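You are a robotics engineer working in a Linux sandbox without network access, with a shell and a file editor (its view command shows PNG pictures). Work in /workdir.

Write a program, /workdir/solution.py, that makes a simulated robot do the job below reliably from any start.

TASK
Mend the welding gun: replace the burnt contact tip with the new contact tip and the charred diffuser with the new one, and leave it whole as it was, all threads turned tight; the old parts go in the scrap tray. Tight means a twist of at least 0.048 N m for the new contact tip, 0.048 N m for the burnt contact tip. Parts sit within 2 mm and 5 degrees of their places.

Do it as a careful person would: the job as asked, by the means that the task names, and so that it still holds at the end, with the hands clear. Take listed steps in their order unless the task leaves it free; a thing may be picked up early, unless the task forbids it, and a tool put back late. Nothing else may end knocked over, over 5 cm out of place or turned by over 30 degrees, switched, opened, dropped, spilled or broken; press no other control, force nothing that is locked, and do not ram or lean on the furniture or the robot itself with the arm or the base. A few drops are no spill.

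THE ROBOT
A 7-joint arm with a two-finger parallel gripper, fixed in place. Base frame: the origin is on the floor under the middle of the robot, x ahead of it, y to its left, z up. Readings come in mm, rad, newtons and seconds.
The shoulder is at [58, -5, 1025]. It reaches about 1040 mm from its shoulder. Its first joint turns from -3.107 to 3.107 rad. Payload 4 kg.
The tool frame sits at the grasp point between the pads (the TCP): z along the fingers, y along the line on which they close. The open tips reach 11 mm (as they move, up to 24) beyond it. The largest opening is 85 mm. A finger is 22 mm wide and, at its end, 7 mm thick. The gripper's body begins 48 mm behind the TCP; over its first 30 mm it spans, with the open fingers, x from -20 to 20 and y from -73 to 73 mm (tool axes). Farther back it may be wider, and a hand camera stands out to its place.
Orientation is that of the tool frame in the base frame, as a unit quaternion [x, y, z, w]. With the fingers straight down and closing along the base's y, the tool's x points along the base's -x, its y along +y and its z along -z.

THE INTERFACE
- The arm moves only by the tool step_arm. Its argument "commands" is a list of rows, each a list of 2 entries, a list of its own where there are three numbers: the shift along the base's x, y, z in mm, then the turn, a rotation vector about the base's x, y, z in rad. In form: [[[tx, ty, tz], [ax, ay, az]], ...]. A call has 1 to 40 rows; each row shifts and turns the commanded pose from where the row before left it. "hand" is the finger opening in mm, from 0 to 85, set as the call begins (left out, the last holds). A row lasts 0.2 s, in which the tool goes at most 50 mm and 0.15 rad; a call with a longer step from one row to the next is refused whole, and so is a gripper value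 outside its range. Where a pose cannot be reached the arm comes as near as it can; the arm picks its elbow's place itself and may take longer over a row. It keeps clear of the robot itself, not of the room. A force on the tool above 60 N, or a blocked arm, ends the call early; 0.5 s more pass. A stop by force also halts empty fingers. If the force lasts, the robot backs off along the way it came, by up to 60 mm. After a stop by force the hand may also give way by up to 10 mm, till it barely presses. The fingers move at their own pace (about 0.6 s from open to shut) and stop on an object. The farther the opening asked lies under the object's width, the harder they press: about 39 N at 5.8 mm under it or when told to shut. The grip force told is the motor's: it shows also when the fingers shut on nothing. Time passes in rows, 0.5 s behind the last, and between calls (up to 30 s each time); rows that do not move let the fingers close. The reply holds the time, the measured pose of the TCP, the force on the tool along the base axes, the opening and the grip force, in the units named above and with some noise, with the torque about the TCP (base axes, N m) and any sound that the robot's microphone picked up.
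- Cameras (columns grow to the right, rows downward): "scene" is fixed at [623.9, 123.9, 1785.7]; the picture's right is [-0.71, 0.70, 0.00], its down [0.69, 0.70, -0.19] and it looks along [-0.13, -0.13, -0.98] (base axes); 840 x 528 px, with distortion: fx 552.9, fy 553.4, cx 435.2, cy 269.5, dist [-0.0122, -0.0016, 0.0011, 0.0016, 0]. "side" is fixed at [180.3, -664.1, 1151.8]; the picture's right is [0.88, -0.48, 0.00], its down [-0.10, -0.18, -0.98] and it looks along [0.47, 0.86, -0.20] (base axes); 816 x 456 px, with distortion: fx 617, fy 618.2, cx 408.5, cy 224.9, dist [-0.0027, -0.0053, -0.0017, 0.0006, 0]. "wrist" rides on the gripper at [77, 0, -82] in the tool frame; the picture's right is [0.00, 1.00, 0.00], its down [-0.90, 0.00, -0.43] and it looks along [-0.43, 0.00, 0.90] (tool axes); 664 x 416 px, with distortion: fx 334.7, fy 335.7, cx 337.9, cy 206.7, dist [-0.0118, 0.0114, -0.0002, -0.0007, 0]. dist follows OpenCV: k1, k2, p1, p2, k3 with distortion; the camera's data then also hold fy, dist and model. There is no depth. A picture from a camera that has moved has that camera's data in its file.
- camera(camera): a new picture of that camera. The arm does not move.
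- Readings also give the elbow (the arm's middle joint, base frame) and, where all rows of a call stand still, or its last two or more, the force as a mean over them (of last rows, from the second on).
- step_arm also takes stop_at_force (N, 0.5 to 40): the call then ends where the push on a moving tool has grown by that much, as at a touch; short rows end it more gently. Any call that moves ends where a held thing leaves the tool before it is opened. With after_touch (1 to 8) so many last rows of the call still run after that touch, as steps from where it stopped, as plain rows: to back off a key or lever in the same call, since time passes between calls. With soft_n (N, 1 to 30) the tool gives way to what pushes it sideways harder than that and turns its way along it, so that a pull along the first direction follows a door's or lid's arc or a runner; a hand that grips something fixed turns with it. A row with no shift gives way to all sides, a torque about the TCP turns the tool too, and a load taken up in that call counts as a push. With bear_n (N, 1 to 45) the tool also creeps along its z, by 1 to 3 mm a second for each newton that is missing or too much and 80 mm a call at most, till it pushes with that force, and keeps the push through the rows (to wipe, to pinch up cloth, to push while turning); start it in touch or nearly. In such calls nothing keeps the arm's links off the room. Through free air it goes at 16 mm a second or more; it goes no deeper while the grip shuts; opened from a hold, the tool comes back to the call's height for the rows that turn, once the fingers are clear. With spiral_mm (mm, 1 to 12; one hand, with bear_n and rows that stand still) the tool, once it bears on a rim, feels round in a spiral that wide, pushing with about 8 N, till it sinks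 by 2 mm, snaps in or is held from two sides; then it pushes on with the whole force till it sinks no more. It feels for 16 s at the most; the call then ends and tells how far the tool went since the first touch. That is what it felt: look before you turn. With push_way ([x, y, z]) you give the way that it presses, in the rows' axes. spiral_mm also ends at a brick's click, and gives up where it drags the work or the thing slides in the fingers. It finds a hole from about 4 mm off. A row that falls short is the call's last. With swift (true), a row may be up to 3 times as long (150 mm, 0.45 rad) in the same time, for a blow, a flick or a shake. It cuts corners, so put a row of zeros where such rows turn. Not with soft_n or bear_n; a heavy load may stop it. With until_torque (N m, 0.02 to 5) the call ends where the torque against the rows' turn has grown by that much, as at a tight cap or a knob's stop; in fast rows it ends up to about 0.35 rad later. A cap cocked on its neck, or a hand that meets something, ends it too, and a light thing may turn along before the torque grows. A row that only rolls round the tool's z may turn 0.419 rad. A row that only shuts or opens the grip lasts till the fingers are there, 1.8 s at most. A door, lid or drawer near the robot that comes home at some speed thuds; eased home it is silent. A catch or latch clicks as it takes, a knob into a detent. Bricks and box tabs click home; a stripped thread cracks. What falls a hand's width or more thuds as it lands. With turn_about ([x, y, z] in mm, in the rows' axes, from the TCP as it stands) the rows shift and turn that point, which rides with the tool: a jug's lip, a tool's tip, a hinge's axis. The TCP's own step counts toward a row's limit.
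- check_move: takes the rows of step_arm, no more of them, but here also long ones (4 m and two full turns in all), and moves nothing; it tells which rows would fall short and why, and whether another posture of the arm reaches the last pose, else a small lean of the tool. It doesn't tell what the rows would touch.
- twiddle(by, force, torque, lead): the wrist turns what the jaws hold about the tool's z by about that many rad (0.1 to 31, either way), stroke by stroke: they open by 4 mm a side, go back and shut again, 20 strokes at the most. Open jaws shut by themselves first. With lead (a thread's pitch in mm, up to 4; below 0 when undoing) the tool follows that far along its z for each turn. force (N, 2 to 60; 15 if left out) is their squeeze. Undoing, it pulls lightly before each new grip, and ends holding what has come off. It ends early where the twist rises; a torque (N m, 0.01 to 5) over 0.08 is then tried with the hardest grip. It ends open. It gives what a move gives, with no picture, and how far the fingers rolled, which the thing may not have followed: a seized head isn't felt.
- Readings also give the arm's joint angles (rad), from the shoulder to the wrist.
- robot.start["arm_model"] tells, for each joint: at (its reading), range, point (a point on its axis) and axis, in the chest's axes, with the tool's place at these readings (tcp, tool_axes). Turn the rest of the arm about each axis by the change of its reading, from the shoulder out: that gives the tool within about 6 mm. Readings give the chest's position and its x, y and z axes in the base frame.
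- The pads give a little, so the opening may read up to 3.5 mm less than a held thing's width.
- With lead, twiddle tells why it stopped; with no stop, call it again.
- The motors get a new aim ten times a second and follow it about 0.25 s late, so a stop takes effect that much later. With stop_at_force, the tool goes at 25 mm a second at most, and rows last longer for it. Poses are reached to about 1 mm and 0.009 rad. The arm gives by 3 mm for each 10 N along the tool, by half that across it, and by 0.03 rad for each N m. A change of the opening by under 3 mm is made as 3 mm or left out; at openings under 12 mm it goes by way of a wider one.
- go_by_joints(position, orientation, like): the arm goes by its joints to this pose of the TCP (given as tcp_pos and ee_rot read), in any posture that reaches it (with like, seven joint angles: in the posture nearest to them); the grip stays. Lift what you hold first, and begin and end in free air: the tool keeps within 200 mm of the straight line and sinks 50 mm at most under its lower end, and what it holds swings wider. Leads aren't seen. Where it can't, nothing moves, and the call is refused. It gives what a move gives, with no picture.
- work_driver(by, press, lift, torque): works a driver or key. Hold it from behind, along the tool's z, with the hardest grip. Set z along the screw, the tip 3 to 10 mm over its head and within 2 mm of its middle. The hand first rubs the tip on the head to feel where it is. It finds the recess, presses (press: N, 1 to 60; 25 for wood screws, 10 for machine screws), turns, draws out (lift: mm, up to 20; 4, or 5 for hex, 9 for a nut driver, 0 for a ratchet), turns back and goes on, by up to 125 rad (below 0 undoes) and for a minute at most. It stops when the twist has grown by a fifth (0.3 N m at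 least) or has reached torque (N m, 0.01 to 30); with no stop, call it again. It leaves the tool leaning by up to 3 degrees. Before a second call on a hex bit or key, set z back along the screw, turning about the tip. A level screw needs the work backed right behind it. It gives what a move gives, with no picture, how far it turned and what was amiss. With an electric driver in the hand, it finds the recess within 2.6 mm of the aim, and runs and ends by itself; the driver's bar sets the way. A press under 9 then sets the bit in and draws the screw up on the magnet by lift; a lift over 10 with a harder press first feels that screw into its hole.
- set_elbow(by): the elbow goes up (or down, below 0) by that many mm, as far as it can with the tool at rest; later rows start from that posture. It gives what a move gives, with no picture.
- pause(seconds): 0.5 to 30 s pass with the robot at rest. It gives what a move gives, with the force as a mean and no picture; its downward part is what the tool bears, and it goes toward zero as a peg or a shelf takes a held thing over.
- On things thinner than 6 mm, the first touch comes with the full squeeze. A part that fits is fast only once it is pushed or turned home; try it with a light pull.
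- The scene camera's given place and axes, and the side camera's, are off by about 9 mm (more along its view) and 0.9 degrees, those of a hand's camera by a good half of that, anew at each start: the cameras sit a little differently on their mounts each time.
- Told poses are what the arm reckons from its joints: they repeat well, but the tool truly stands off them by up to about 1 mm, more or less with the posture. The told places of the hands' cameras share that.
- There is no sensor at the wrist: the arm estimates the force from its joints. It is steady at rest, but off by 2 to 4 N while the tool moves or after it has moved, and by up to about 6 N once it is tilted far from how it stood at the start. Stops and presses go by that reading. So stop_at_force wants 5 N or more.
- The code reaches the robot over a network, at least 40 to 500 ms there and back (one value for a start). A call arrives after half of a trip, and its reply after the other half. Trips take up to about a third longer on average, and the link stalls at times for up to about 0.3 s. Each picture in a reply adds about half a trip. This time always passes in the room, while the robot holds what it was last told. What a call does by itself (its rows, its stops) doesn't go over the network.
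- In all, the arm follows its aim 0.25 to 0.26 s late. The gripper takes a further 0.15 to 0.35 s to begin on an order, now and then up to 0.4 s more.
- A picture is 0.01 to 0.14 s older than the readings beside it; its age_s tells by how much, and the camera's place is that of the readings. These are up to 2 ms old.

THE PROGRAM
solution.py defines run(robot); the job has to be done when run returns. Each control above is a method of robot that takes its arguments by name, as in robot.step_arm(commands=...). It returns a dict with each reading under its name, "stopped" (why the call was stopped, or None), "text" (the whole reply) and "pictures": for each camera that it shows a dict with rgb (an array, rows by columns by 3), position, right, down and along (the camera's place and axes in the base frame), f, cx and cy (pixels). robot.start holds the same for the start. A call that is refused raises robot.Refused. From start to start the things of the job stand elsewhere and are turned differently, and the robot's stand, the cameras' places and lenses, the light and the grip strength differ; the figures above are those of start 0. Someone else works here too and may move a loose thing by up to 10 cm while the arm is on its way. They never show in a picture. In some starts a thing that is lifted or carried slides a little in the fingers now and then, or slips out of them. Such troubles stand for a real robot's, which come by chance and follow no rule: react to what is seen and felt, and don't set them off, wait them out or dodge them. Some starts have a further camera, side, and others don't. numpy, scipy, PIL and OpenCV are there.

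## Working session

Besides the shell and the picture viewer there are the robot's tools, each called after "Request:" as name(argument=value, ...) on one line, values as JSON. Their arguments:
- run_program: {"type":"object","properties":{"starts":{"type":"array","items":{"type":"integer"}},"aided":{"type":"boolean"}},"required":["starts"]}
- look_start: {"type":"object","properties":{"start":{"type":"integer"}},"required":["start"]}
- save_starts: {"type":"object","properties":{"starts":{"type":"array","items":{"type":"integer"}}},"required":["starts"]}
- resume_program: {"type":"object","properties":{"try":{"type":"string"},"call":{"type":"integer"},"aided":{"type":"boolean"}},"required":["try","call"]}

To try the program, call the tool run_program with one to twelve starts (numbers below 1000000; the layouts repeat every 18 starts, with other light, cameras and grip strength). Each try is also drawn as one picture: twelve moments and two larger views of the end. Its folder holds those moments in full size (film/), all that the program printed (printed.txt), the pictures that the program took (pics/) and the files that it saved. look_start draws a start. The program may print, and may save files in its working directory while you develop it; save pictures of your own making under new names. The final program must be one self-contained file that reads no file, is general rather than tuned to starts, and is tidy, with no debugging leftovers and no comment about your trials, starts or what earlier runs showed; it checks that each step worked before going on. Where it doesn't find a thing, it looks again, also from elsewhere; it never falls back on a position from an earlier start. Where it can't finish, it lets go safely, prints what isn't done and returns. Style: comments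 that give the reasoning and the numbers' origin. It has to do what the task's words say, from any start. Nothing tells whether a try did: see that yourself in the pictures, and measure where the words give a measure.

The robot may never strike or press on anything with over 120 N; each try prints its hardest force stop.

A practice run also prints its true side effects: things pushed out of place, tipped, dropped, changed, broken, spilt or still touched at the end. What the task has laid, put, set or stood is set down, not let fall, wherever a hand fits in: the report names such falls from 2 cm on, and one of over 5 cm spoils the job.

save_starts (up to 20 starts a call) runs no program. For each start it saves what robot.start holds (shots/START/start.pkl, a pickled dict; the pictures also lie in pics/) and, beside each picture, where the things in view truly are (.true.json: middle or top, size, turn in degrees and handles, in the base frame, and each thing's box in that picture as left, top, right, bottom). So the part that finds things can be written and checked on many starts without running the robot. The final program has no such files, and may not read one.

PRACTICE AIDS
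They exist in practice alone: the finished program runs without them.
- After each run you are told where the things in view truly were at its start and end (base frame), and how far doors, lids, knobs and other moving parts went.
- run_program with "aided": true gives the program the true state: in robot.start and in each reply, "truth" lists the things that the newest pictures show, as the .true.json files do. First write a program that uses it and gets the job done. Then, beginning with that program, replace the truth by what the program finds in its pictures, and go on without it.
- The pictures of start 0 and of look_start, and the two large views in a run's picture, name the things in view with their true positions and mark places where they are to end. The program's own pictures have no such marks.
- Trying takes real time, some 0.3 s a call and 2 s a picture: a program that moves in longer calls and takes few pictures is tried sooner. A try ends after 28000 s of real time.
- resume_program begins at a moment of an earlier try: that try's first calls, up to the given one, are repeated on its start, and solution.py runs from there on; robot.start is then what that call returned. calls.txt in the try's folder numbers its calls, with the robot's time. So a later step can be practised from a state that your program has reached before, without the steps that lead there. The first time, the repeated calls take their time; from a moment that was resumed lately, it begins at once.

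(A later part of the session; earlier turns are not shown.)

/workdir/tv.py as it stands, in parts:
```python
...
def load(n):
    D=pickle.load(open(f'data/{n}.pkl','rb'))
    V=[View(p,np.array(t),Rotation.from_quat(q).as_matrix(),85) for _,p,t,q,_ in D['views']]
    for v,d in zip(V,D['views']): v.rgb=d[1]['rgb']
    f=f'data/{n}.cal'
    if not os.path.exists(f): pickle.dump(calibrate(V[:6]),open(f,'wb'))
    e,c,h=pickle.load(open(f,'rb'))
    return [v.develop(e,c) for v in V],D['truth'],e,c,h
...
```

View /workdir/runs/038_start1023/film.png

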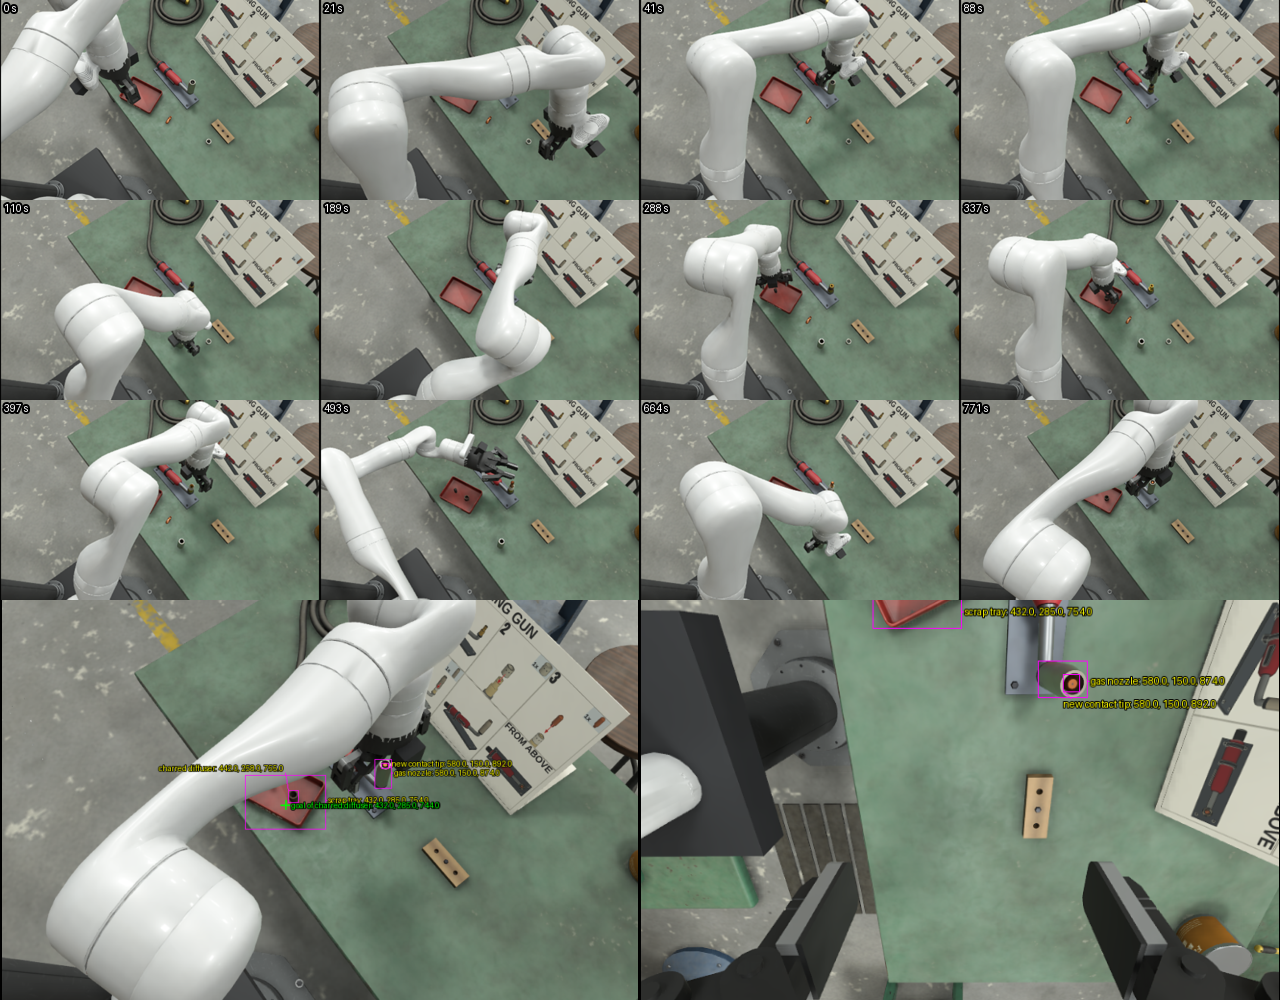

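```bash
cd /workdir && ls runs/038_start1023 runs/038_start1023/film; ls runs/038_start1023/pics | tail -8; for d in runs/038_start10*; do echo "$d pause=$(grep -c pause $d/calls.txt) twiddle=$(grep -c twiddle $d/calls.txt)"; done; grep -n twiddle runs/038_start1020/calls.txt | cut -c1-300
```

```text
runs/038_start1023:
calls.txt
film
film.png
pics
printed.txt
solution.py

runs/038_start1023/film:
00_0s.png
01_21s.png
02_41s.png
03_88s.png
04_110s.png
05_189s.png
06_288s.png
07_337s.png
08_397s.png
09_493s.png
10_664s.png
11_771s.png
319_wrist.json
319_wrist.png
322_wrist.json
322_wrist.png
325_wrist.json
325_wrist.png
328_wrist.json
328_wrist.png
runs/038_start1020 pause=1 twiddle=5
runs/038_start1021 pause=0 twiddle=5
runs/038_start1022 pause=2 twiddle=5
runs/038_start1023 pause=0 twiddle=5
runs/038_start1024 pause=0 twiddle=5
runs/038_start1025 pause=1 twiddle=5
runs/038_start1026 pause=0 twiddle=6
runs/038_start1027 pause=0 twiddle=5
runs/038_start1028 pause=0 twiddle=5
runs/038_start1029 pause=0 twiddle=5
runs/038_start1030 pause=0 twiddle=5
runs/038_start1031 pause=0 twiddle=5
51:51 193.0 s twiddle
52:52 263.4 s twiddle
246:246 694.4 s twiddle
247:247 747.5 s twiddle
248:248 759.9 s twiddle
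```

```bash
cd /workdir && sed -n 900,1330p solution.py
```

```text
            self.meant_yaw = stretch[-1].yaw
            if np.linalg.norm(self.position - stretch[-1].position) > 15:
                raise Trouble(f"the arm was held up on its way ({self.reading['stopped']})")

    def settle(self, stance):
        """Go the last bit to a stance; the joints stick by up to 1 mm, so it may take some nudges."""
        for _ in range(4):
            turn = Rotation.from_matrix(stance.tool @ self.tool.T).magnitude()
            if np.abs(stance.position - self.position).max() < 0.45 and turn < 0.008:
                break
            self.follow(line([self.stance, stance])[1:])

    def shift(self, by, step=8, **options):
        """A straight move, with no correction that might push sideways."""
        count = min(math.ceil(np.linalg.norm(by) / step) or 1, 39)
        self.call("step_arm", commands=[[(by / count).tolist(), [0, 0, 0]]] * count + [STILL], **options)

    def feel_down(self, height, way=UP):
        """Lower the TCP along a line to that height or to a touch; 7 N is over the reading's drift."""
        self.shift((height - self.position[2]) * way / way[2], step=4, stop_at_force=7)

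    def bear_down(self, force, **options):
        return self.call("step_arm", commands=[STILL] * 8, bear_n=force, push_way=[0, 0, -1], **options)

    def lifts(self):
        """Whether what is held follows a pull of 8 N, under which the arm itself gives by 2.4 mm."""
        start = self.position
        self.call("step_arm", commands=[STILL] * 5, bear_n=8, push_way=[0, 0, 1])
        if self.position[2] > start[2] + 6:
            return True
        self.shift(start - self.position)
        return False

    def twist(self, force):
        """Twist to and fro by 0.6 rad while pulling up with that force, or pushing down if below 0.

        This turns most of a push fit's friction sideways. Far out the shoulder lifts only
        19 N and the pads hold some 30 N, and the nozzle's fit may take more than either.
        """
        roomy = math.copysign(0.12, self.middle_yaw(self.position) - self.stance.yaw)
        rows = [[[0, 0, 0], [0, 0, turn]] for turn in [roomy] * 5 + [-roomy] * 5 + [0]]
        way = [0, 0, math.copysign(1, force)]
        return self.call("step_arm", commands=rows, bear_n=abs(force), push_way=way)

    def go_by_joints(self, stance):
        """Go to a stance in the plain posture: elbow up, neither upper arm nor forearm rolled."""
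        swing = math.radians(bearing(stance.position - self.shoulder))
        roll = math.radians(stance.yaw - self.middle_yaw(stance.position))
        self.call("go_by_joints", position=stance.position.tolist(),
                  orientation=Rotation.from_matrix(stance.tool).as_quat().tolist(),
                  like=[swing, 0.3, 0, 1.4, 0, 1.5 + math.radians(stance.pitch), roll])
        self.meant_yaw = stance.yaw

    def set_hand(self, opening):
        self.call("step_arm", commands=[STILL] * 2, hand=opening)

    def grip(self, part, pose):
        self.set_hand(0)
        if abs(self.opening - 2 * part.radius) > 3.5:
            raise Slip
        self.part, self.held = part, self.stance.in_hand(pose)

    def release(self):
        """Let go and say where the part was left."""
        part, pose = self.part, self.stance.in_room(self.held)
        self.part = self.held = None
        self.set_hand(finger_gap(part))
        return pose

    def view(self):
        picture = self.robot.camera(camera="wrist")["pictures"]["wrist"]
        return View(picture, self.position, self.tool, self.opening)


def finger_gap(part):
    """The opening to go over a part: 7 mm to spare on either side."""
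    return 2 * part.radius + 14


# ------------------------------------------------------------------- planning

# The rest of the hand as (x, y, z) ranges in the tool frame, measured in side views:
# links, knuckles, palm, plug, camera, camera housing, wrist.
BODY_BOXES = (((-18, 18), (-55, 55), (-50, -28)), ((-20, 20), (-73, 73), (-100, -48)),
              ((-37, 37), (-37, 37), (-170, -100)), ((-53, -30), (-17, 17), (-118, -83)),
              ((37, 98), (-17, 17), (-118, -80)), ((33, 78), (-45, 45), (-167, -137)),
              ((-46, 46), (-46, 46), (-360, -170)))
PITCHES = (0, -12, 12, -24, 24, -35, 35, -45, 45)     # beyond these the camera meets the bench
# How closely the fingertips skim what a part lies on. A lying tip needs all the depth there is,
# and where the level is a millimetre off, the yielding arm brushes the bench with only 3 N.
SKIM = 0.5


def box_points(box, spacing):
    """Points all over the faces of a box."""
    ticks = [np.linspace(low, high, math.ceil((high - low) / spacing) + 1) for low, high in box]
    points = np.array(list(itertools.product(*ticks)))
    return points[np.isclose(points[:, :, None], box).any((1, 2))]


@functools.cache
def hand_points(*openings):
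    """The hand's surface in the tool frame, with its fingers at each of these openings."""
    fingers = [box_points(box, 8) for opening in openings for box in finger_boxes(opening)]
    return np.concatenate(fingers + [box_points(box, 16) for box in BODY_BOXES])


def part_points(part, held):
    r = part.radius
    across, side, height = box_points(((-r, r), (-r, r), (0, part.length)), 8).T[:, :, None]
    return held.at(part, height) + across * np.cross(held.axis, [0, 1, 0]) + side * [0, 1, 0]


class Room:
    """Judges how closely points come to what stands on the bench."""

    def __init__(self, heights, slack=0):
        self.maps = [(widened(heights, margin - slack), cost)
                     for margin, cost in ((0, 25), (2, 8), (6, 2), (12, 0))]

    def cost(self, points):
        cost = math.inf
        for heights, price in self.maps:
            if sunk(points, heights) > 0:
                break
            cost = price
        return cost


class Passage:
    """Judges grips that the hand comes to along its own axis, which may lead under the gun's neck."""

    def __init__(self, bench, part, pose, slack=0):
        self.part, self.pose = part, pose
        self.low = Room(bench.heights(part, torch=False, neck=False), slack)
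        heights = bench.heights(part, torch=not bench.on_gun(pose))
        self.high, self.outside = Room(heights, slack), Room(heights)
        self.ceiling = bench.level + 50 + 2 * slack      # the underside of the neck's bend is 60 mm up

    def cost(self, grip, hand):
        points = grip.place(hand)
        return max(self.low.cost(points), self.high.cost(points[points[:, 2] > self.ceiling]),
                   self.outside.cost(poised(self.part, self.pose, grip).place(hand)))


def ranked(options):
    """The stances of (cost, stance) pairs, cheapest first, one for each way of turning the tool."""
    best = {}
    for cost, stance in sorted(options, key=lambda option: option[0]):
        if cost < math.inf:
            best.setdefault((round(stance.yaw), round(stance.pitch)), stance)
    return list(best.values())


class Planner:
    """Chooses stances and ways that keep the hand, and what it holds, off everything else."""

    def __init__(self, arm, bench):
        self.arm, self.bench = arm, bench

    def yaws(self, position, angles=range(0, 360, 15)):
        """These angles as yaws within the last joint's range, each with a small cost for the turn."""
        middle, now = self.arm.middle_yaw(position), self.arm.stance.yaw
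        yaws = [middle + wrap(angle - middle) for angle in angles]
        return [(yaw, abs(yaw - now) / 200 + max(abs(yaw - middle) - 130, 0) / 10)
                for yaw in yaws if abs(yaw - middle) < 172]

    def clear_heights(self, without, pace=1.0):
        """What the hand stays over in travel: at full pace the lagging arm cuts corners by up to 16 mm."""
        return widened(self.bench.heights(without), 16 * pace) + 16 * pace

    def go(self, stances, before=lambda stance: stance, opening=None):
        """Travel to the place `before` the first of these stances that can be reached, and return it."""
        arm = self.arm
        points = hand_points(min(round(arm.opening), opening or WIDE))
        if arm.part:
            points = np.concatenate([points, part_points(arm.part, arm.held)])
        for pace in (1.0, 0.35):      # going slowly, the hand can pass closer
            heights = self.clear_heights(arm.part, pace)
            for stance, corners in self.routes(stances[:12], before):
                way = self.over(corners, points, heights, pace)
                if arm.can_follow(way + [stance]):
                    if opening and opening < arm.opening - 3:     # it travels with the narrower hand
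                        arm.set_hand(opening)
                    arm.follow(way)
                    if opening and opening > arm.opening + 3:
                        arm.set_hand(opening)
                    return stance
        return None

    def routes(self, stances, before):
        """Each stance with the corners of a route to it, the plainest routes first.

        Far out the arm can't rise much. So it may have to draw in to turn the
        hand, and behind the gun it has to go sideways to get past the torch.
        """
        start = self.arm.stance
        for leave, arrive, stance in itertools.product((0, -110, 110), (0, -110, 110), stances):
            goal = before(stance)
            # A steeply leaning hand that turned could pass in line with the forearm and flip it.
            flips = max(abs(start.pitch), abs(goal.pitch)) > 40 and abs(goal.yaw - start.yaw) > 20
            if not (leave or arrive or flips):
                yield stance, [start, goal]
            yield stance, self.way_in(start, leave) + self.way_in(goal, arrive)[::-1]

    def way_in(self, stance, sideways):
        """Corners from a stance, by a step sideways, to an upright hand within 520 mm of the shoulder."""
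        aside = Stance(stance.position + [0, sideways, 0], stance.yaw)
        out = (aside.position - self.arm.shoulder) * [1, 1, 0]
        drawn_in = Stance(aside.position - unit(out) * max(np.linalg.norm(out) - 520, 0), stance.yaw)
        return [stance, aside, drawn_in] if sideways else [stance, drawn_in]

    @staticmethod
    def over(corners, points, heights, pace):
        """The way along the corners, lifted in one arch that is no higher than it has to be."""
        straight = line(corners, pace)
        low = np.array([stance.position[2] for stance in straight])
        high = low + maximum_filter([max(sunk(s.place(points), heights), 0.0) for s in straight], 3)
        arch = np.minimum(np.maximum.accumulate(high), np.maximum.accumulate(high[::-1])[::-1])
        lifted = [stance.raised(by) for stance, by in zip(straight, arch - low)]
        # A corner that comes twice is a row of rest, which keeps the ends of the way upright.
        return line([corners[0], lifted[0], *lifted, lifted[-1], corners[-1]], pace)[1:]

    def lookouts(self, point, distance, unlike=None):
        """Stances with a free view of a point, and 30 degrees from the view `unlike`, if given."""
        arm = self.arm
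        points = hand_points(round(arm.opening) if arm.part else WIDE)
        heights, clear, options = self.bench.heights(arm.part), self.clear_heights(arm.part), []
        for (yaw, cost), pitch, back in itertools.product(self.yaws(point, range(0, 360, 30)),
                                                          (0, -25, 25), (0, 25, 50, 100, 150)):
            stance = Stance.putting([0, 0, distance + back], point, yaw, pitch)
            eye = stance.place(View.LENS_AT)
            if unlike and unit(eye - point) @ unit(unlike.eye - point) > math.cos(math.radians(30)):
                continue
            if arm.reaches(stance.raised(20)) and sunk(stance.place(points), clear) <= 0:
                cost += back / 10 + abs(pitch) / 4 + 30 * self.bench.hides(point, eye, heights)
                options.append((cost, stance))
        return ranked(options)

    def grips(self, part, pose, for_gun, slack=0):
        """Stances to take a part. With for_gun, those from which it can go right on come first."""
        bench, on_gun = self.bench, self.bench.on_gun(pose)
        passage, heights = Passage(bench, part, pose, slack), bench.heights(without=part)
        points, tip = hand_points(finger_gap(part), 2 * part.radius), fingertip(2 * part.radius)
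        hold = pose.at(part, part.hold)
        spare = hold[2] - pose.middle[2] + (part.length / 2 if pose.standing else part.radius) - SKIM
        angles = range(0, 360, 15) if pose.standing else bearing(pose.axis) + np.array([0, 180])
        # A lying part may have only one end clear of what it has rolled against.
        reach = 0 if on_gun else 8 if pose.standing else 28
        options = []
        for (yaw, turn_cost), pitch, across, deepest in itertools.product(
                self.yaws(hold, angles), [0] if on_gun else PITCHES, range(-reach, reach + 1, 4), (8, 0)):
            cos, sin, _ = heading(pitch)
            depth = min(deepest, (spare - 11 * abs(sin) + across * sin) / cos)
            stance = Stance.putting([across, 0, tip - depth], hold, yaw, pitch)
            held = stance.in_hand(pose)
            cost = turn_cost + abs(pitch) / 6 + abs(across) / 2 + self.hold_cost(part, held, for_gun)
            if cost < math.inf and self.arm.reaches(start := poised(part, pose, stance)):
                blind = not on_gun and bench.hides(pose.middle, start.place(View.LENS_AT), heights)
                options.append((cost + 10 * blind + passage.cost(stance, points), stance))
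        return ranked(options)

    def end_grips(self, part, pose, gap, slack):
        """Stances to take a lying part by its ends. Friction holds it even if it lies askew."""
        passage, points = Passage(self.bench, part, pose, slack), hand_points(gap, part.length)
        options = []
        for skew in range(-45, 46, 9):
            # The pads meet the two rims this far to either side of the part's middle.
            apart = max(heading(abs(skew)) @ [-part.profile[0][1], part.length / 2, 0], 0)
            yaws = self.yaws(pose.middle, bearing(pose.axis) + skew + np.array([90, 270]))
            for (yaw, cost), pitch, across in itertools.product(yaws, PITCHES, range(-10, 11, 2)):
                cos, sin, _ = heading(pitch)
                depth = (part.radius - SKIM - 11 * abs(sin) + across * sin) / cos
                in_tool = [across, 0, fingertip(part.length) - depth]
                stance = Stance.putting(in_tool, pose.middle, yaw, pitch)
                on_pads = depth > apart * abs(sin) and abs(across) + apart * cos < 11
                if on_pads and self.arm.reaches(poised(part, pose, stance)):
                    cost += abs(skew) / 3 + abs(pitch) / 6 + abs(across) / 4 - depth
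                    options.append((cost + passage.cost(stance, points), stance))
        return ranked(options)

    def end_rests(self, part, pose, grip, gap):
        """Stances that lay a part in the open, as it lay when it was taken by its ends."""
        room = Room(self.bench.heights(without=part))
        spot = self.bench.free_spot(part, pose.middle) + part.radius * UP
        rests = [(cost, Stance.putting((pose.middle - grip.position) @ grip.tool, spot, yaw, grip.pitch))
                 for yaw, cost in self.yaws(spot)]
        points = hand_points(gap, part.length)
        return ranked((cost + room.cost(rest.place(points)), rest) for cost, rest in rests)

    @staticmethod
    def hold_cost(part, held, for_gun):
        """Low where the pads cover much of the part's full width, and can put it on the gun."""
        tip = fingertip(2 * part.radius)
        full = [height for height, radius in part.profile if radius == part.radius]
        x, _, z = held.at(part, np.arange(full[0], full[-1], 0.5)[:, None]).T
        covered = 0.5 * ((np.abs(x) < 11) & (z < tip - 1) & (z > tip - 37)).sum()
        if covered < 5:
            return math.inf
        # A part that is pinched by the very ends of the pads is easily pushed out of them.
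        cost = max(18 - covered, 0) + 3 * max(5.4 - (tip - held.at(part, part.hold)[2]), 0)
        if for_gun and not ready_for_gun(part, held):
            # It will have to be laid down first, which takes a hand within 50 degrees of upright.
            cost += 60 if abs(lean(held)) < 140 else math.inf
        return cost

    def on_seat(self):
        """Stances that hold the part upright on its seat."""
        arm, seat = self.arm, self.bench.seat(self.arm.part)
        room = Room(self.bench.heights(without=arm.part, torch=False))
        points, options = hand_points(finger_gap(arm.part)), []
        for yaw, cost in self.yaws(seat.middle):
            stance = Stance.putting(arm.held.middle, seat.middle, yaw, -lean(arm.held))
            # A level hand comes from the side: pointing straight out, the wrist would flip over.
            strain = 10 * abs(stance.tool[:, 2] @ unit((seat.middle - arm.shoulder) * [1, 1, 0]) - 0.2)
            options.append((cost + strain + 3 * room.cost(stance.place(points)), stance))
        return ranked(options)

    def at_rest(self, spot, for_gun):
        """Stances that rest the held part on a spot; with for_gun, so that a better grip can follow."""
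        arm, part = self.arm, self.arm.part
        room = Room(self.bench.heights(without=part))
        points, options = hand_points(finger_gap(part), 2 * part.radius), []
        for (yaw, cost), tilt in itertools.product(self.yaws(spot), (0, 90, -90, 180)):
            pitch = wrap(tilt - lean(arm.held))
            middle = spot + UP * (part.radius if tilt % 180 else part.length / 2)
            stance = Stance.putting(arm.held.middle, middle, yaw, pitch)
            # Where the fingers would touch first, the part is let down the last few mm.
            drop = max(spot[2] + 1.5 - stance.place(points)[:, 2].min(), 0)
            axis = stance.tool @ arm.held.axis
            awkward = axis[2] < -0.7 or axis @ unit(arm.shoulder - spot) > 0.7
            if abs(pitch) < 55 and drop < 12:
                cost += abs(pitch) / 6 + 3 * drop + room.cost(stance.raised(drop).place(points))
                options.append((cost + 100 * (for_gun and awkward), stance.raised(drop)))
        return ranked(options)


def ready_for_gun(part, held):
    """Whether a hand that holds the part so can put it on: not from below, nor by its foot."""
    return -40 < lean(held) < 105 and exposed_foot(part, held) > part.bare_foot


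def hover(part, pose, stance):
    """How far over a grip the fingertips are 20 mm clear of the part's top."""
    top = pose.middle[2] + (part.length / 2 if pose.standing else part.radius)
    return top + 20 - stance.place(hand_points(finger_gap(part)))[:, 2].min()


def poised(part, pose, grip):
    """Where the hand waits on its own axis before a grip; leaning, it is also clear of the gun's neck."""
    cos, sin, _ = heading(grip.pitch)
    back = hover(part, pose, grip) / cos + 25 * abs(sin)
    return Stance(grip.position - back * grip.tool[:, 2], grip.yaw, grip.pitch)


# -------------------------------------------------------------------- the job

def stances(*rows):
    return [Stance(np.array([x, y, 1090.0]), yaw, pitch) for x, y, yaw, pitch in rows]


# Two tours high over the bench, on which every part of it is seen from several sides.
TOURS = (stances((500, -120, 90, -20), (500, 100, 90, 0), (560, -60, 180, -20),
                 (540, 240, 180, -30), (480, 330, 270, -20), (500, 100, 270, 0)),
         stances((380, -330, 60, -15), (600, -200, 130, -30), (400, -40, 180, -10), (620, 60, 180, -40),
                 (400, 250, 200, -10), (560, 380, 240, -30), (380, 440, 300, -15)))
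MIDDLE = np.array([500.0, 100, 1090])
TRIES = 8


class Job:
    def __init__(self, robot):
        self.arm = Arm(robot)
        self.bench = self.planner = self.calibration = None
        self.balks = collections.Counter()     # per part, the grips in a row that met something

    # ---- looking

    def look(self):
        return self.arm.view().develop(*self.calibration)

    def tour(self, stops):
        """Raw views from the stops of a tour, beginning at its nearer end."""
        arm, views = self.arm, []
        for stop in stops if arm.stance.yaw < 180 else stops[::-1]:
            if not self.planner:
                arm.follow(line([arm.stance, stop])[1:])
            elif not self.planner.go([stop], opening=WIDE):
                continue
            views.append(arm.view())
        if not views:
            raise Trouble("the hand can't be brought high over the bench")
        return views

    def look_over(self, stops):
        views = [view.develop(*self.calibration) for view in self.tour(stops)]
        self.bench.overlook(views)
        self.bench.find_tray(views)
        return views

    def look_close(self, point, count=2):
        """Views of a point from different sides."""
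        views = []
        for _ in range(count):
            lookouts = self.planner.lookouts(point, 60, unlike=views[-1] if views else None)
            if self.planner.go(lookouts, opening=WIDE):
                views.append(self.look())
        return views

    def unfold(self):
        """Bring the arm into its plain posture, elbow up and wrist untwisted, if it is not."""
        arm, joints = self.arm, self.arm.reading["joint angles"]
        with contextlib.suppress(arm.robot.Refused):     # then it works on as it is
            if arm.flipped:
                # The forearm can roll back only with the hand in line with it, or the tool swings wide.
                start, ahead = arm.stance, np.array([600.0, 0, 1150])
                yaw = 360 * round((start.yaw - math.degrees(joints[6])) / 360)
                arm.follow(line([start, Stance(start.position, yaw), Stance(ahead, yaw, 54)])[1:])
                arm.go_by_joints(Stance(ahead, 180, -54))
                arm.follow(line([arm.stance, Stance(MIDDLE, 180)])[1:])
            elif abs(joints[2]) > 0.9 or abs(joints[4]) > 0.9:
                arm.go_by_joints(Stance(MIDDLE, 90 if arm.stance.yaw < 180 else 270))

    def stand_back(self):
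        """Take the hand high over the middle of the bench, and the arm into its plain posture."""
        yaw = self.arm.stance.yaw
        self.planner.go([Stance(MIDDLE, yaw + turn) for turn in (0, -60, 60)])
        self.unfold()

    def survey(self):
        """Calibrate the camera, measure the gun closely and see where the other things are."""
```

```bash
cd /workdir && sed -n 1330,1790p solution.py
```

```text
        """Calibrate the camera, measure the gun closely and see where the other things are."""
        self.arm.set_hand(WIDE)
        self.unfold()
        views, trouble = [], None
        for stops in TOURS:
            views += self.tour(stops)
            try:
                error, colour, level = calibrate(views)
                self.calibration = error, colour
                self.find_gun(views, level)
                break
            except Trouble as amiss:
                trouble = amiss
        else:
            raise trouble
        if not self.bench.find_tray(views):
            self.locate_tray()
        for part in (NEW_TIP, NEW_DIFFUSER):
            for pose in self.bench.search(part, views)[:1]:
                self.bench.parts[part] = pose

    def find_gun(self, views, level):
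        bench = Bench(views, level)
        nozzles = [refine(NOZZLE, rough, views, span=21, rises=(-3, 0, 3))
                   for rough in rough_poses(NOZZLE, views, level + NOZZLE.seat, bench.top, lying=False)]
        nozzle = max(nozzles, key=lambda pose: pose.score, default=None)
        if nozzle is None or nozzle.score < 0.2:
            raise Trouble("the gun can't be found")
        bench.find_gun(nozzle.middle)
        bench.find_tray(views)
        bench.find_block()
        self.bench, self.planner = bench, Planner(self.arm, bench)
        close = self.look_close(nozzle.middle + 20 * UP, count=3)
        nozzle = refine(NOZZLE, nozzle, close, rises=np.arange(-4.5, 5, 1.5))
        if nozzle.score < NOZZLE.sure:
            raise Trouble("the gun's nozzle can't be made out")
        # The seated nozzle gives the bench's level better than the far views do.
        bench.level = nozzle.at(NOZZLE, 0)[2] - NOZZLE.seat
        bench.find_gun(nozzle.middle)
        bench.parts.update({part: bench.seat(part) for part in (NOZZLE, OLD_TIP, OLD_DIFFUSER)})

    def inspect(self, part, rough, again=True):
        """The part's pose from close views of where it is thought to be, or None."""
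        bench = self.bench
        bench.parts[part] = rough
        views = self.look_close(rough.middle)
        if not views:
            return None
        bench.update(views)
        if bench.on_gun(rough):
            rises = np.arange(-3, part.travel + 3, 1.5)
            poses = [refine(part, bench.seat(part), views, span=1.5, rises=rises)]
        else:
            # From near a part's holes are 0.18 deep or more; the leaflet's pale corner has none.
            poses = [pose for pose in bench.search(part, views, near=rough.middle)
                     if not part.holes or hole_depth(part, pose, views) > 0.06]
        if not poses or poses[0].score < part.sure / 2:
            return None
        best = poses[0]
        if np.linalg.norm(best.middle[:2] - rough.middle[:2]) > 35:
            # So far off only one of the views shows it, and one alone is easily deceived.
            return self.inspect(part, best, again=False) if again else None
        return best if best.score > part.sure else None

    def guesses(self, part):
        """Where to look for a part: where it was last, then wherever the tours show its like."""
        if part in self.bench.parts:
            yield self.bench.parts[part]
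        for stops in TOURS:
            self.bench.parts.pop(part, None)
            tried = []
            for pose in self.bench.search(part, self.look_over(stops)):
                if len(tried) < 3 and pose.score > 0.15 and all(
                        np.linalg.norm(pose.middle - other) > 50 for other in tried):
                    tried.append(pose.middle)
                    yield pose

    def locate(self, part):
        if self.arm.flipped or abs(self.arm.stance.pitch) > 60:     # a level hand leaves the arm twisted
            self.stand_back()
        for rough in self.guesses(part):
            pose = self.inspect(part, rough)
            if pose:
                self.bench.parts[part] = pose
                return pose
        self.bench.parts.pop(part, None)
        raise Trouble(f"the {part.name} can't be found")

    def locate_tray(self):
        """Look for the tray where it was, then all over: it may have been moved."""
        bench = self.bench
        if bench.tray and self.planner.go(self.planner.lookouts(bench.tray[0], 170)):
            if bench.find_tray([self.look()]):
                return
        for stops in TOURS:
            if bench.find_tray(self.look_over(stops)):
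                return
        raise Trouble("the scrap tray can't be found")

    # ---- handling

    def go_round(self, part, pose, for_gun=False):
        """Bring the open fingers down round a part; returns its pose as last seen."""
        bench, on_gun = self.bench, self.bench.on_gun(pose)
        if on_gun:      # the gun's axis is known better than one part shows it
            pose = Pose(np.r_[bench.gun[0][:2], pose.middle[2]], UP)
        grip = self.come_at(part, pose, for_gun)
        if not on_gun:
            # A last look from right over it shows whether it has rolled or been moved since.
            view = self.look()
            seen = refine(part, pose, [view], span=3)
            if seen.score > 0.8 * part.sure:
                turn = 0 if pose.standing else wrap(bearing(seen.axis) - bearing(pose.axis))
                grip = Stance.putting(grip.in_hand(pose).middle, seen.middle, grip.yaw + turn, grip.pitch)
                pose = seen
            elif not bench.hides(pose.middle, view.eye, bench.heights(without=part)):
                raise Slip
        self.reach_in(part, pose, grip)
        return pose

    def come_at(self, part, pose, for_gun):
        """Poise the hand before a grip and return that. Where there is no room for one, make some."""
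        # The map draws things some 4 mm too wide, so a place that seems too tight is at last tried by feel.
        for slack in (0, 4):
            grips = self.planner.grips(part, pose, for_gun, slack)
            if grip := self.approach(part, pose, grips, finger_gap(part)):
                return grip
            if not pose.standing and self.pull_clear(part, pose, slack):
                raise Slip
            if part is not NOZZLE and self.move_nozzle_from(pose):
                return self.come_at(part, pose, for_gun)
        raise Trouble(f"the hand can't get at the {part.name}")

    def approach(self, part, pose, grips, opening):
        """Poise the hand before the best of these grips; each balk passes over two more of them."""
        return self.planner.go(grips[2 * self.balks[part]:], functools.partial(poised, part, pose), opening)

    def reach_in(self, part, pose, grip):
        """Feel along the hand's axis to a grip, and back out if something is in the way."""
        arm, start = self.arm, poised(part, pose, grip)
        arm.settle(start)
        for _ in range(2):      # the force's drift alone doesn't stop it twice
            arm.feel_down(grip.position[2], way=grip.tool[:, 2])
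            if arm.position[2] < grip.position[2] + 3:
                self.balks[part] = 0
                return arm.settle(grip)
        self.balks[part] += 1
        arm.shift(start.position - arm.position)
        raise Slip

    def move_nozzle_from(self, pose):
        """Park the nozzle anew if a hand at this pose could meet it: half their widths make 86 mm."""
        def aside(nozzle):
            return self.bench.on_gun(nozzle) or np.linalg.norm((nozzle.middle - pose.middle)[:2]) > 95

        if NOZZLE not in self.bench.parts or aside(self.bench.parts[NOZZLE]):
            return False
        self.remove(NOZZLE, self.park, aside)
        return True

    def pull_clear(self, part, pose, slack):
        """Take a part that lies close to something by its two ends, and lay it in the open."""
        arm, planner, gap = self.arm, self.planner, min(part.length + 14, WIDE)
        grip = self.approach(part, pose, planner.end_grips(part, pose, gap, slack), gap)
        if not grip:
            return False
        back = poised(part, pose, grip).position - grip.position
        self.reach_in(part, pose, grip)
        arm.set_hand(0)
        arm.shift(back)
        if arm.opening > part.radius:      # it may have swung round between the pads
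            rest = planner.go(planner.end_rests(part, pose, grip, gap), lambda stance: stance.raised(20))
            if rest:
                arm.feel_down(rest.position[2])
            else:
                self.reach_in(part, pose, grip)
            arm.set_hand(gap)
            arm.shift(hover(part, pose, grip) * UP)
        return True

    def take(self, part, pose, for_gun=False):
        """Grip a part and draw it clear of the gun or of what it rests on."""
        arm, on_gun = self.arm, self.bench.on_gun(pose)
        arm.grip(part, self.go_round(part, pose, for_gun))
        if not on_gun:
            return arm.shift(poised(part, pose, arm.stance).position - arm.position)
        clear = arm.position[2] + part.travel + 12
        if part is NOZZLE:
            self.twist_off()
        elif part in (OLD_TIP, NEW_TIP) and not (self.bench.gap(part, pose) > part.home and arm.lifts()):
            self.unscrew()
        arm.shift((clear - arm.position[2]) * UP)
        if arm.position[2] < clear - 4:
            raise Slip

    def twist_off(self):
        """Work the nozzle off its push fit."""
        free = self.arm.position[2] + NOZZLE.started
        for force in (16, 16, 16, 22, 28, 35):
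            if self.arm.twist(force)["tcp_pos"][2] > free:
                return
        raise Slip

    def unscrew(self):
        """The thread is four turns long; a call does two and a half."""
        arm = self.arm
        part, held, arm.part = arm.part, arm.held, None     # the fingers open between strokes
        for _ in range(4):
            if "come off" in arm.call("twiddle", by=-31, force=60, lead=-THREAD_PITCH)["text"]:
                return arm.grip(part, arm.stance.in_room(held))
        raise Slip

    def carry(self, choices, lift):
        """Carry the held part to `lift` over one of the stances that choices() gives.

        There the hand is turned and shifted by as much as the part has slid in the
        fingers. Returns the stance that is left to go down to, or None.
        """
        arm = self.arm
        for _ in range(3):
            if arm.flipped:
                self.stand_back()
            stance = self.planner.go(choices(), lambda stance: stance.raised(lift))
            if not stance:
                return None
            before = arm.held
            seen = fit_in_hand(arm.part, hanging(arm.part, before, arm.opening), self.look())
            if seen.score > arm.part.sure / 2:
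                arm.held = seen
            turn = wrap(lean(before) - lean(arm.held))
            if abs(turn) < 8:
                aim = stance.place(before.middle)
                stance = Stance.putting(arm.held.middle, aim, stance.yaw, stance.pitch + turn)
                arm.settle(stance.raised(lift))
                return stance
        return None

    def let_go(self):
        """Open the fingers and draw them up clear of the part."""
        arm, part = self.arm, self.arm.part
        pose = self.bench.parts[part] = arm.release()
        arm.shift(hover(part, pose, arm.stance) * UP)

    def put_down(self, spot, for_gun=False):
        """Lower the held part on to a spot until it touches, and let go."""
        arm = self.arm
        stance = self.carry(lambda: self.planner.at_rest(spot, for_gun), lift=20)
        if not stance:
            raise Trouble(f"the {arm.part.name} can't be put down")
        for _ in range(2):
            arm.feel_down(stance.position[2] - 8)
            if arm.position[2] < stance.position[2] + 5:
                break
        self.let_go()

    def park(self):
        self.put_down(self.bench.free_spot(self.arm.part, self.arm.position), for_gun=True)

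    def put_in_tray(self):
        """Each old part has its own half of the tray, so that neither is set on the other."""
        self.locate_tray()
        middle, angle = self.bench.tray
        others = [pose.middle for part, pose in self.bench.parts.items()
                  if part != self.arm.part and self.bench.in_tray(pose)]
        spots = [middle + side * heading(angle) + TRAY_FLOOR * UP for side in (-28, 28)]
        self.put_down(max(spots, key=lambda spot: min((np.linalg.norm(spot - other) for other in others),
                                                      default=-np.linalg.norm(spot - self.arm.position))))

    def put_on(self):
        """Set the held part on the gun. If the grip won't do for that, it is laid down instead."""
        arm, part = self.arm, self.arm.part
        for _ in range(3):
            lift = part.travel + 16
            stance = ready_for_gun(part, arm.held) and self.carry(self.planner.on_seat, lift)
            if not stance:
                break
            if self.feel_in(stance) if part is NEW_TIP else self.feel_on(part, stance):
                return self.let_go()
            arm.shift((stance.position[2] + lift - arm.position[2]) * UP)
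        self.park()

    def feel_on(self, part, seated):
        """Lower a part toward the stance in which it is seated, feeling round where it is caught."""
        arm = self.arm
        for attempt in range(3):
            arm.feel_down(seated.position[2] - 4)
            if arm.position[2] < seated.position[2] + part.started:
                arm.bear_down(12 if part is NOZZLE else 5)
                return True
            arm.bear_down(8, spiral_mm=4 + attempt)
        return False

    def feel_in(self, seated):
        """Stand the tip in the mouth of its bore, which it enters by only 3 mm.

        No stop by force here: a level hand misreads it and then gives way sideways.
        """
        arm = self.arm
        arm.settle(seated.raised(NEW_TIP.travel + 3))
        felt = arm.bear_down(8, spiral_mm=4)
        went = felt.get("the tool went since the first touch")
        *aside, rise = arm.position - seated.position
        # The hand ends about 4 mm over the seat in the bore and 7 mm over it on the rim. Between
        # these the spiral decides: it either sinks, or a tip that is in already holds it back.
        caught = rise < 5 or "it sank" in felt["text"] or (went is not None and math.hypot(*went[:2]) < 2)
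        # Lower than the seat or well to one side, the tip has slid off the holder.
        return caught and 0 < rise < NEW_TIP.started and math.hypot(*aside) < 6.5

    def screw_tight(self, pose):
        """Turn the tip down until a fresh grip gets it no further.

        0.12 N m is two and a half times what counts as tight; the thread bears over 0.2.
        """
        arm = self.arm
        self.go_round(NEW_TIP, pose)
        tight = False
        for _ in range(5):
            reply = arm.call("twiddle", by=31, force=30, torque=0.12, lead=THREAD_PITCH)
            tight = "rose to the torque" in reply["text"] and abs(reply["fingers rolled"]) < 0.5
            if tight:
                break
        arm.set_hand(finger_gap(NEW_TIP))
        arm.shift(45 * UP)
        return tight

    def press_home(self, pose):
        """Twist the nozzle down until its catch snaps, and once more for the last millimetre."""
        arm, snapped = self.arm, False
        arm.grip(NOZZLE, self.go_round(NOZZLE, pose))
        start = arm.position[2]
        for force in (14, 17, 20, 24, 28):
            snapped = "snap" in arm.twist(-force)["text"]
            if snapped:
                arm.twist(-force)
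                break
        # One that doesn't move under the hardest push was home before.
        home = snapped or start - arm.position[2] < 1.5
        self.let_go()
        return home

    # ---- the steps

    def lost(self, part):
        """After a slip, note where to look first and let whatever fell come to rest."""
        arm, bench = self.arm, self.bench
        fingers = arm.stance.place(np.array([0, 0, 20]))
        if bench.on_gun(Pose(fingers, UP)):
            bench.parts[part] = bench.seat(part)
        else:
            bench.parts[part] = Pose(np.r_[fingers[:2], bench.level + part.length / 2], UP)
        arm.part = arm.held = None
        arm.set_hand(finger_gap(part))
        arm.call("pause", seconds=2)

    def remove(self, part, put, is_there):
        """Take a part off the gun and put it away, until a look shows that it is there."""
        pose = self.bench.parts.get(part)
        if not (pose and self.bench.on_gun(pose)):
            pose = self.locate(part)
        for _ in range(TRIES):
            if is_there(pose):
                return
            try:
                self.take(part, pose)
                put()
            except Slip:
                self.lost(part)
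            pose = self.locate(part)
        raise Trouble(f"the {part.name} can't be put away")

    def install(self, part, fasten=None):
        """Put a part on the gun and fasten it, until a look shows that it is home."""
        fast, fastenings = not fasten, 0
        for _ in range(TRIES + 2):
            pose = self.locate(part)
            gap = self.bench.gap(part, pose)
            if fast and gap < part.home:
                return
            try:
                if fasten and gap < part.started + 2 and fastenings < 2:
                    fastenings += 1
                    fast = fasten(pose)
                else:
                    fast, fastenings = not fasten, 0
                    self.take(part, pose, for_gun=True)
                    self.put_on()
            except Slip:
                self.lost(part)
        raise Trouble(f"the {part.name} won't go home")

    def in_tray(self, pose):
        if not self.bench.tray:
            self.locate_tray()
        return self.bench.in_tray(pose)

    def scrap(self, part):
        self.remove(part, self.put_in_tray, self.in_tray)

    def take_out(self, part):
        """Scrap a part. If it goes astray on the way, the mending goes on: the last step sees to it."""
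        try:
            self.scrap(part)
        except Trouble:
            if self.arm.part or self.inspect(part, self.bench.seat(part)):
                raise
            del self.bench.parts[part]

    def steps(self):
        return [("find the gun", self.survey),
                ("take off the nozzle",
                 lambda: self.remove(NOZZLE, self.park, lambda pose: not self.bench.on_gun(pose))),
                ("scrap the burnt tip", lambda: self.take_out(OLD_TIP)),
                ("scrap the charred diffuser", lambda: self.take_out(OLD_DIFFUSER)),
                ("put on the new diffuser", lambda: self.install(NEW_DIFFUSER)),
                ("screw in the new tip", lambda: self.install(NEW_TIP, self.screw_tight)),
                ("press the nozzle home", lambda: self.install(NOZZLE, self.press_home)),
                ("see that the old parts are in the tray",
                 lambda: [self.scrap(part) for part in (OLD_TIP, OLD_DIFFUSER)])]

    def attempt(self, step):
        """Every step can be taken up anew, so one that fails gets a second go with a free hand."""
        try:
            step()
        except (Trouble, self.arm.robot.Refused):
            self.withdraw()
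            step()

    def withdraw(self):
        """Set down whatever is still held, and take the hand up and away from the work."""
        arm = self.arm
        if arm.part:
            with contextlib.suppress(Slip):
                try:
                    self.park()
                except Trouble:
                    arm.feel_down(self.bench.level)
                    self.let_go()
        if self.planner:
            self.stand_back()


def run(robot):
    job = Job(robot)
    steps = job.steps()
    for number, (_, step) in enumerate(steps):
        try:
            job.attempt(step)
        except (Trouble, robot.Refused) as trouble:
            print(f"Stopped: {trouble}. Not done: " + "; ".join(name for name, _ in steps[number:]) + ".")
            break
    else:
        print("The gun is mended and the old parts are in the scrap tray.")
    try:
        job.withdraw()
    except (Trouble, robot.Refused) as trouble:
        print(f"The hand could not be drawn back: {trouble}.")
```

```bash
cd /workdir && python - <<'E'
from PIL import Image
import glob
fs=sorted(glob.glob('runs/038_start1023/pics/*_wrist.png'))[-4:]
ims=[Image.open(f) for f in fs]
w,h=ims[0].size
o=Image.new('RGB',(2*w,2*h))
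for i,m in enumerate(ims): o.paste(m,((i%2)*w,(i//2)*h))
o.save('check_1023.png'); print(fs)
E
for s in 1020 1022 1025 1026; do echo == $s; grep -nE "pause|twiddle|go_by" runs/038_start$s/calls.txt | tr '\n' ';'; echo; done; cat runs/038_start1022/printed.txt; python -c "
import json;print(json.dumps(json.load(open(sorted(__import__('glob').glob('shots/0/pics/*scene.true.json'))[0])))[:1800])"
```

```text
['runs/038_start1023/pics/319_wrist.png', 'runs/038_start1023/pics/322_wrist.png', 'runs/038_start1023/pics/325_wrist.png', 'runs/038_start1023/pics/328_wrist.png']
== 1020
51:51 193.0 s twiddle;52:52 263.4 s twiddle;129:129 400.7 s pause;246:246 694.4 s twiddle;247:247 747.5 s twiddle;248:248 759.9 s twiddle;
== 1022
54:54 180.3 s twiddle;55:55 250.4 s twiddle;128:128 361.1 s pause;158:158 413.0 s pause;281:281 667.5 s twiddle;282:282 720.7 s twiddle;283:283 732.7 s twiddle;
== 1025
69:69 202.4 s twiddle;70:70 274.1 s twiddle;176:176 450.6 s pause;219:219 587.2 s twiddle;220:220 641.0 s twiddle;221:221 653.2 s twiddle;
== 1026
2:2 5.5 s go_by_joints;60:60 192.7 s twiddle;61:61 266.1 s twiddle;62:62 285.9 s twiddle;245:245 647.0 s twiddle;246:246 709.5 s twiddle;247:247 721.6 s twiddle;
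The gun is mended and the old parts are in the scrap tray.
{"time_s": 0.0, "things": [{"name": "new diffuser", "centre": [745.0, 43.0, 751.0], "size": [19.0, 19.0, 22.0], "yaw": 163.0, "tilt": 0, "foot_top_z": [740.0, 762.0], "box": [336, 397, 348, 408]}, {"name": "new contact tip", "centre": [564.0, 83.0, 746.0], "size": [12.0, 12.0, 36.0], "yaw": -168.0, "tilt": 90, "foot_top_z": [740.0, 752.0], "box": [423, 339, 437, 357]}, {"name": "gas nozzle", "centre": [680.0, 100.0, 874.0], "size": [25.0, 25.0, 76.0], "yaw": -90.0, "tilt": 0, "foot_top_z": [836.0, 912.0], "box": [376, 393, 395, 411]}, {"name": "burnt contact tip", "centre": [680.0, 100.0, 892.0], "size": [12.0, 12.0, 36.0], "yaw": -90.0, "tilt": 0, "foot_top_z": [874.0, 910.0], "box": [380, 398, 389, 408]}, {"name": "scrap tray", "top": [536.0, 230.0, 744.0], "size": [140.0, 100.0], "yaw": -111.0}]}
```

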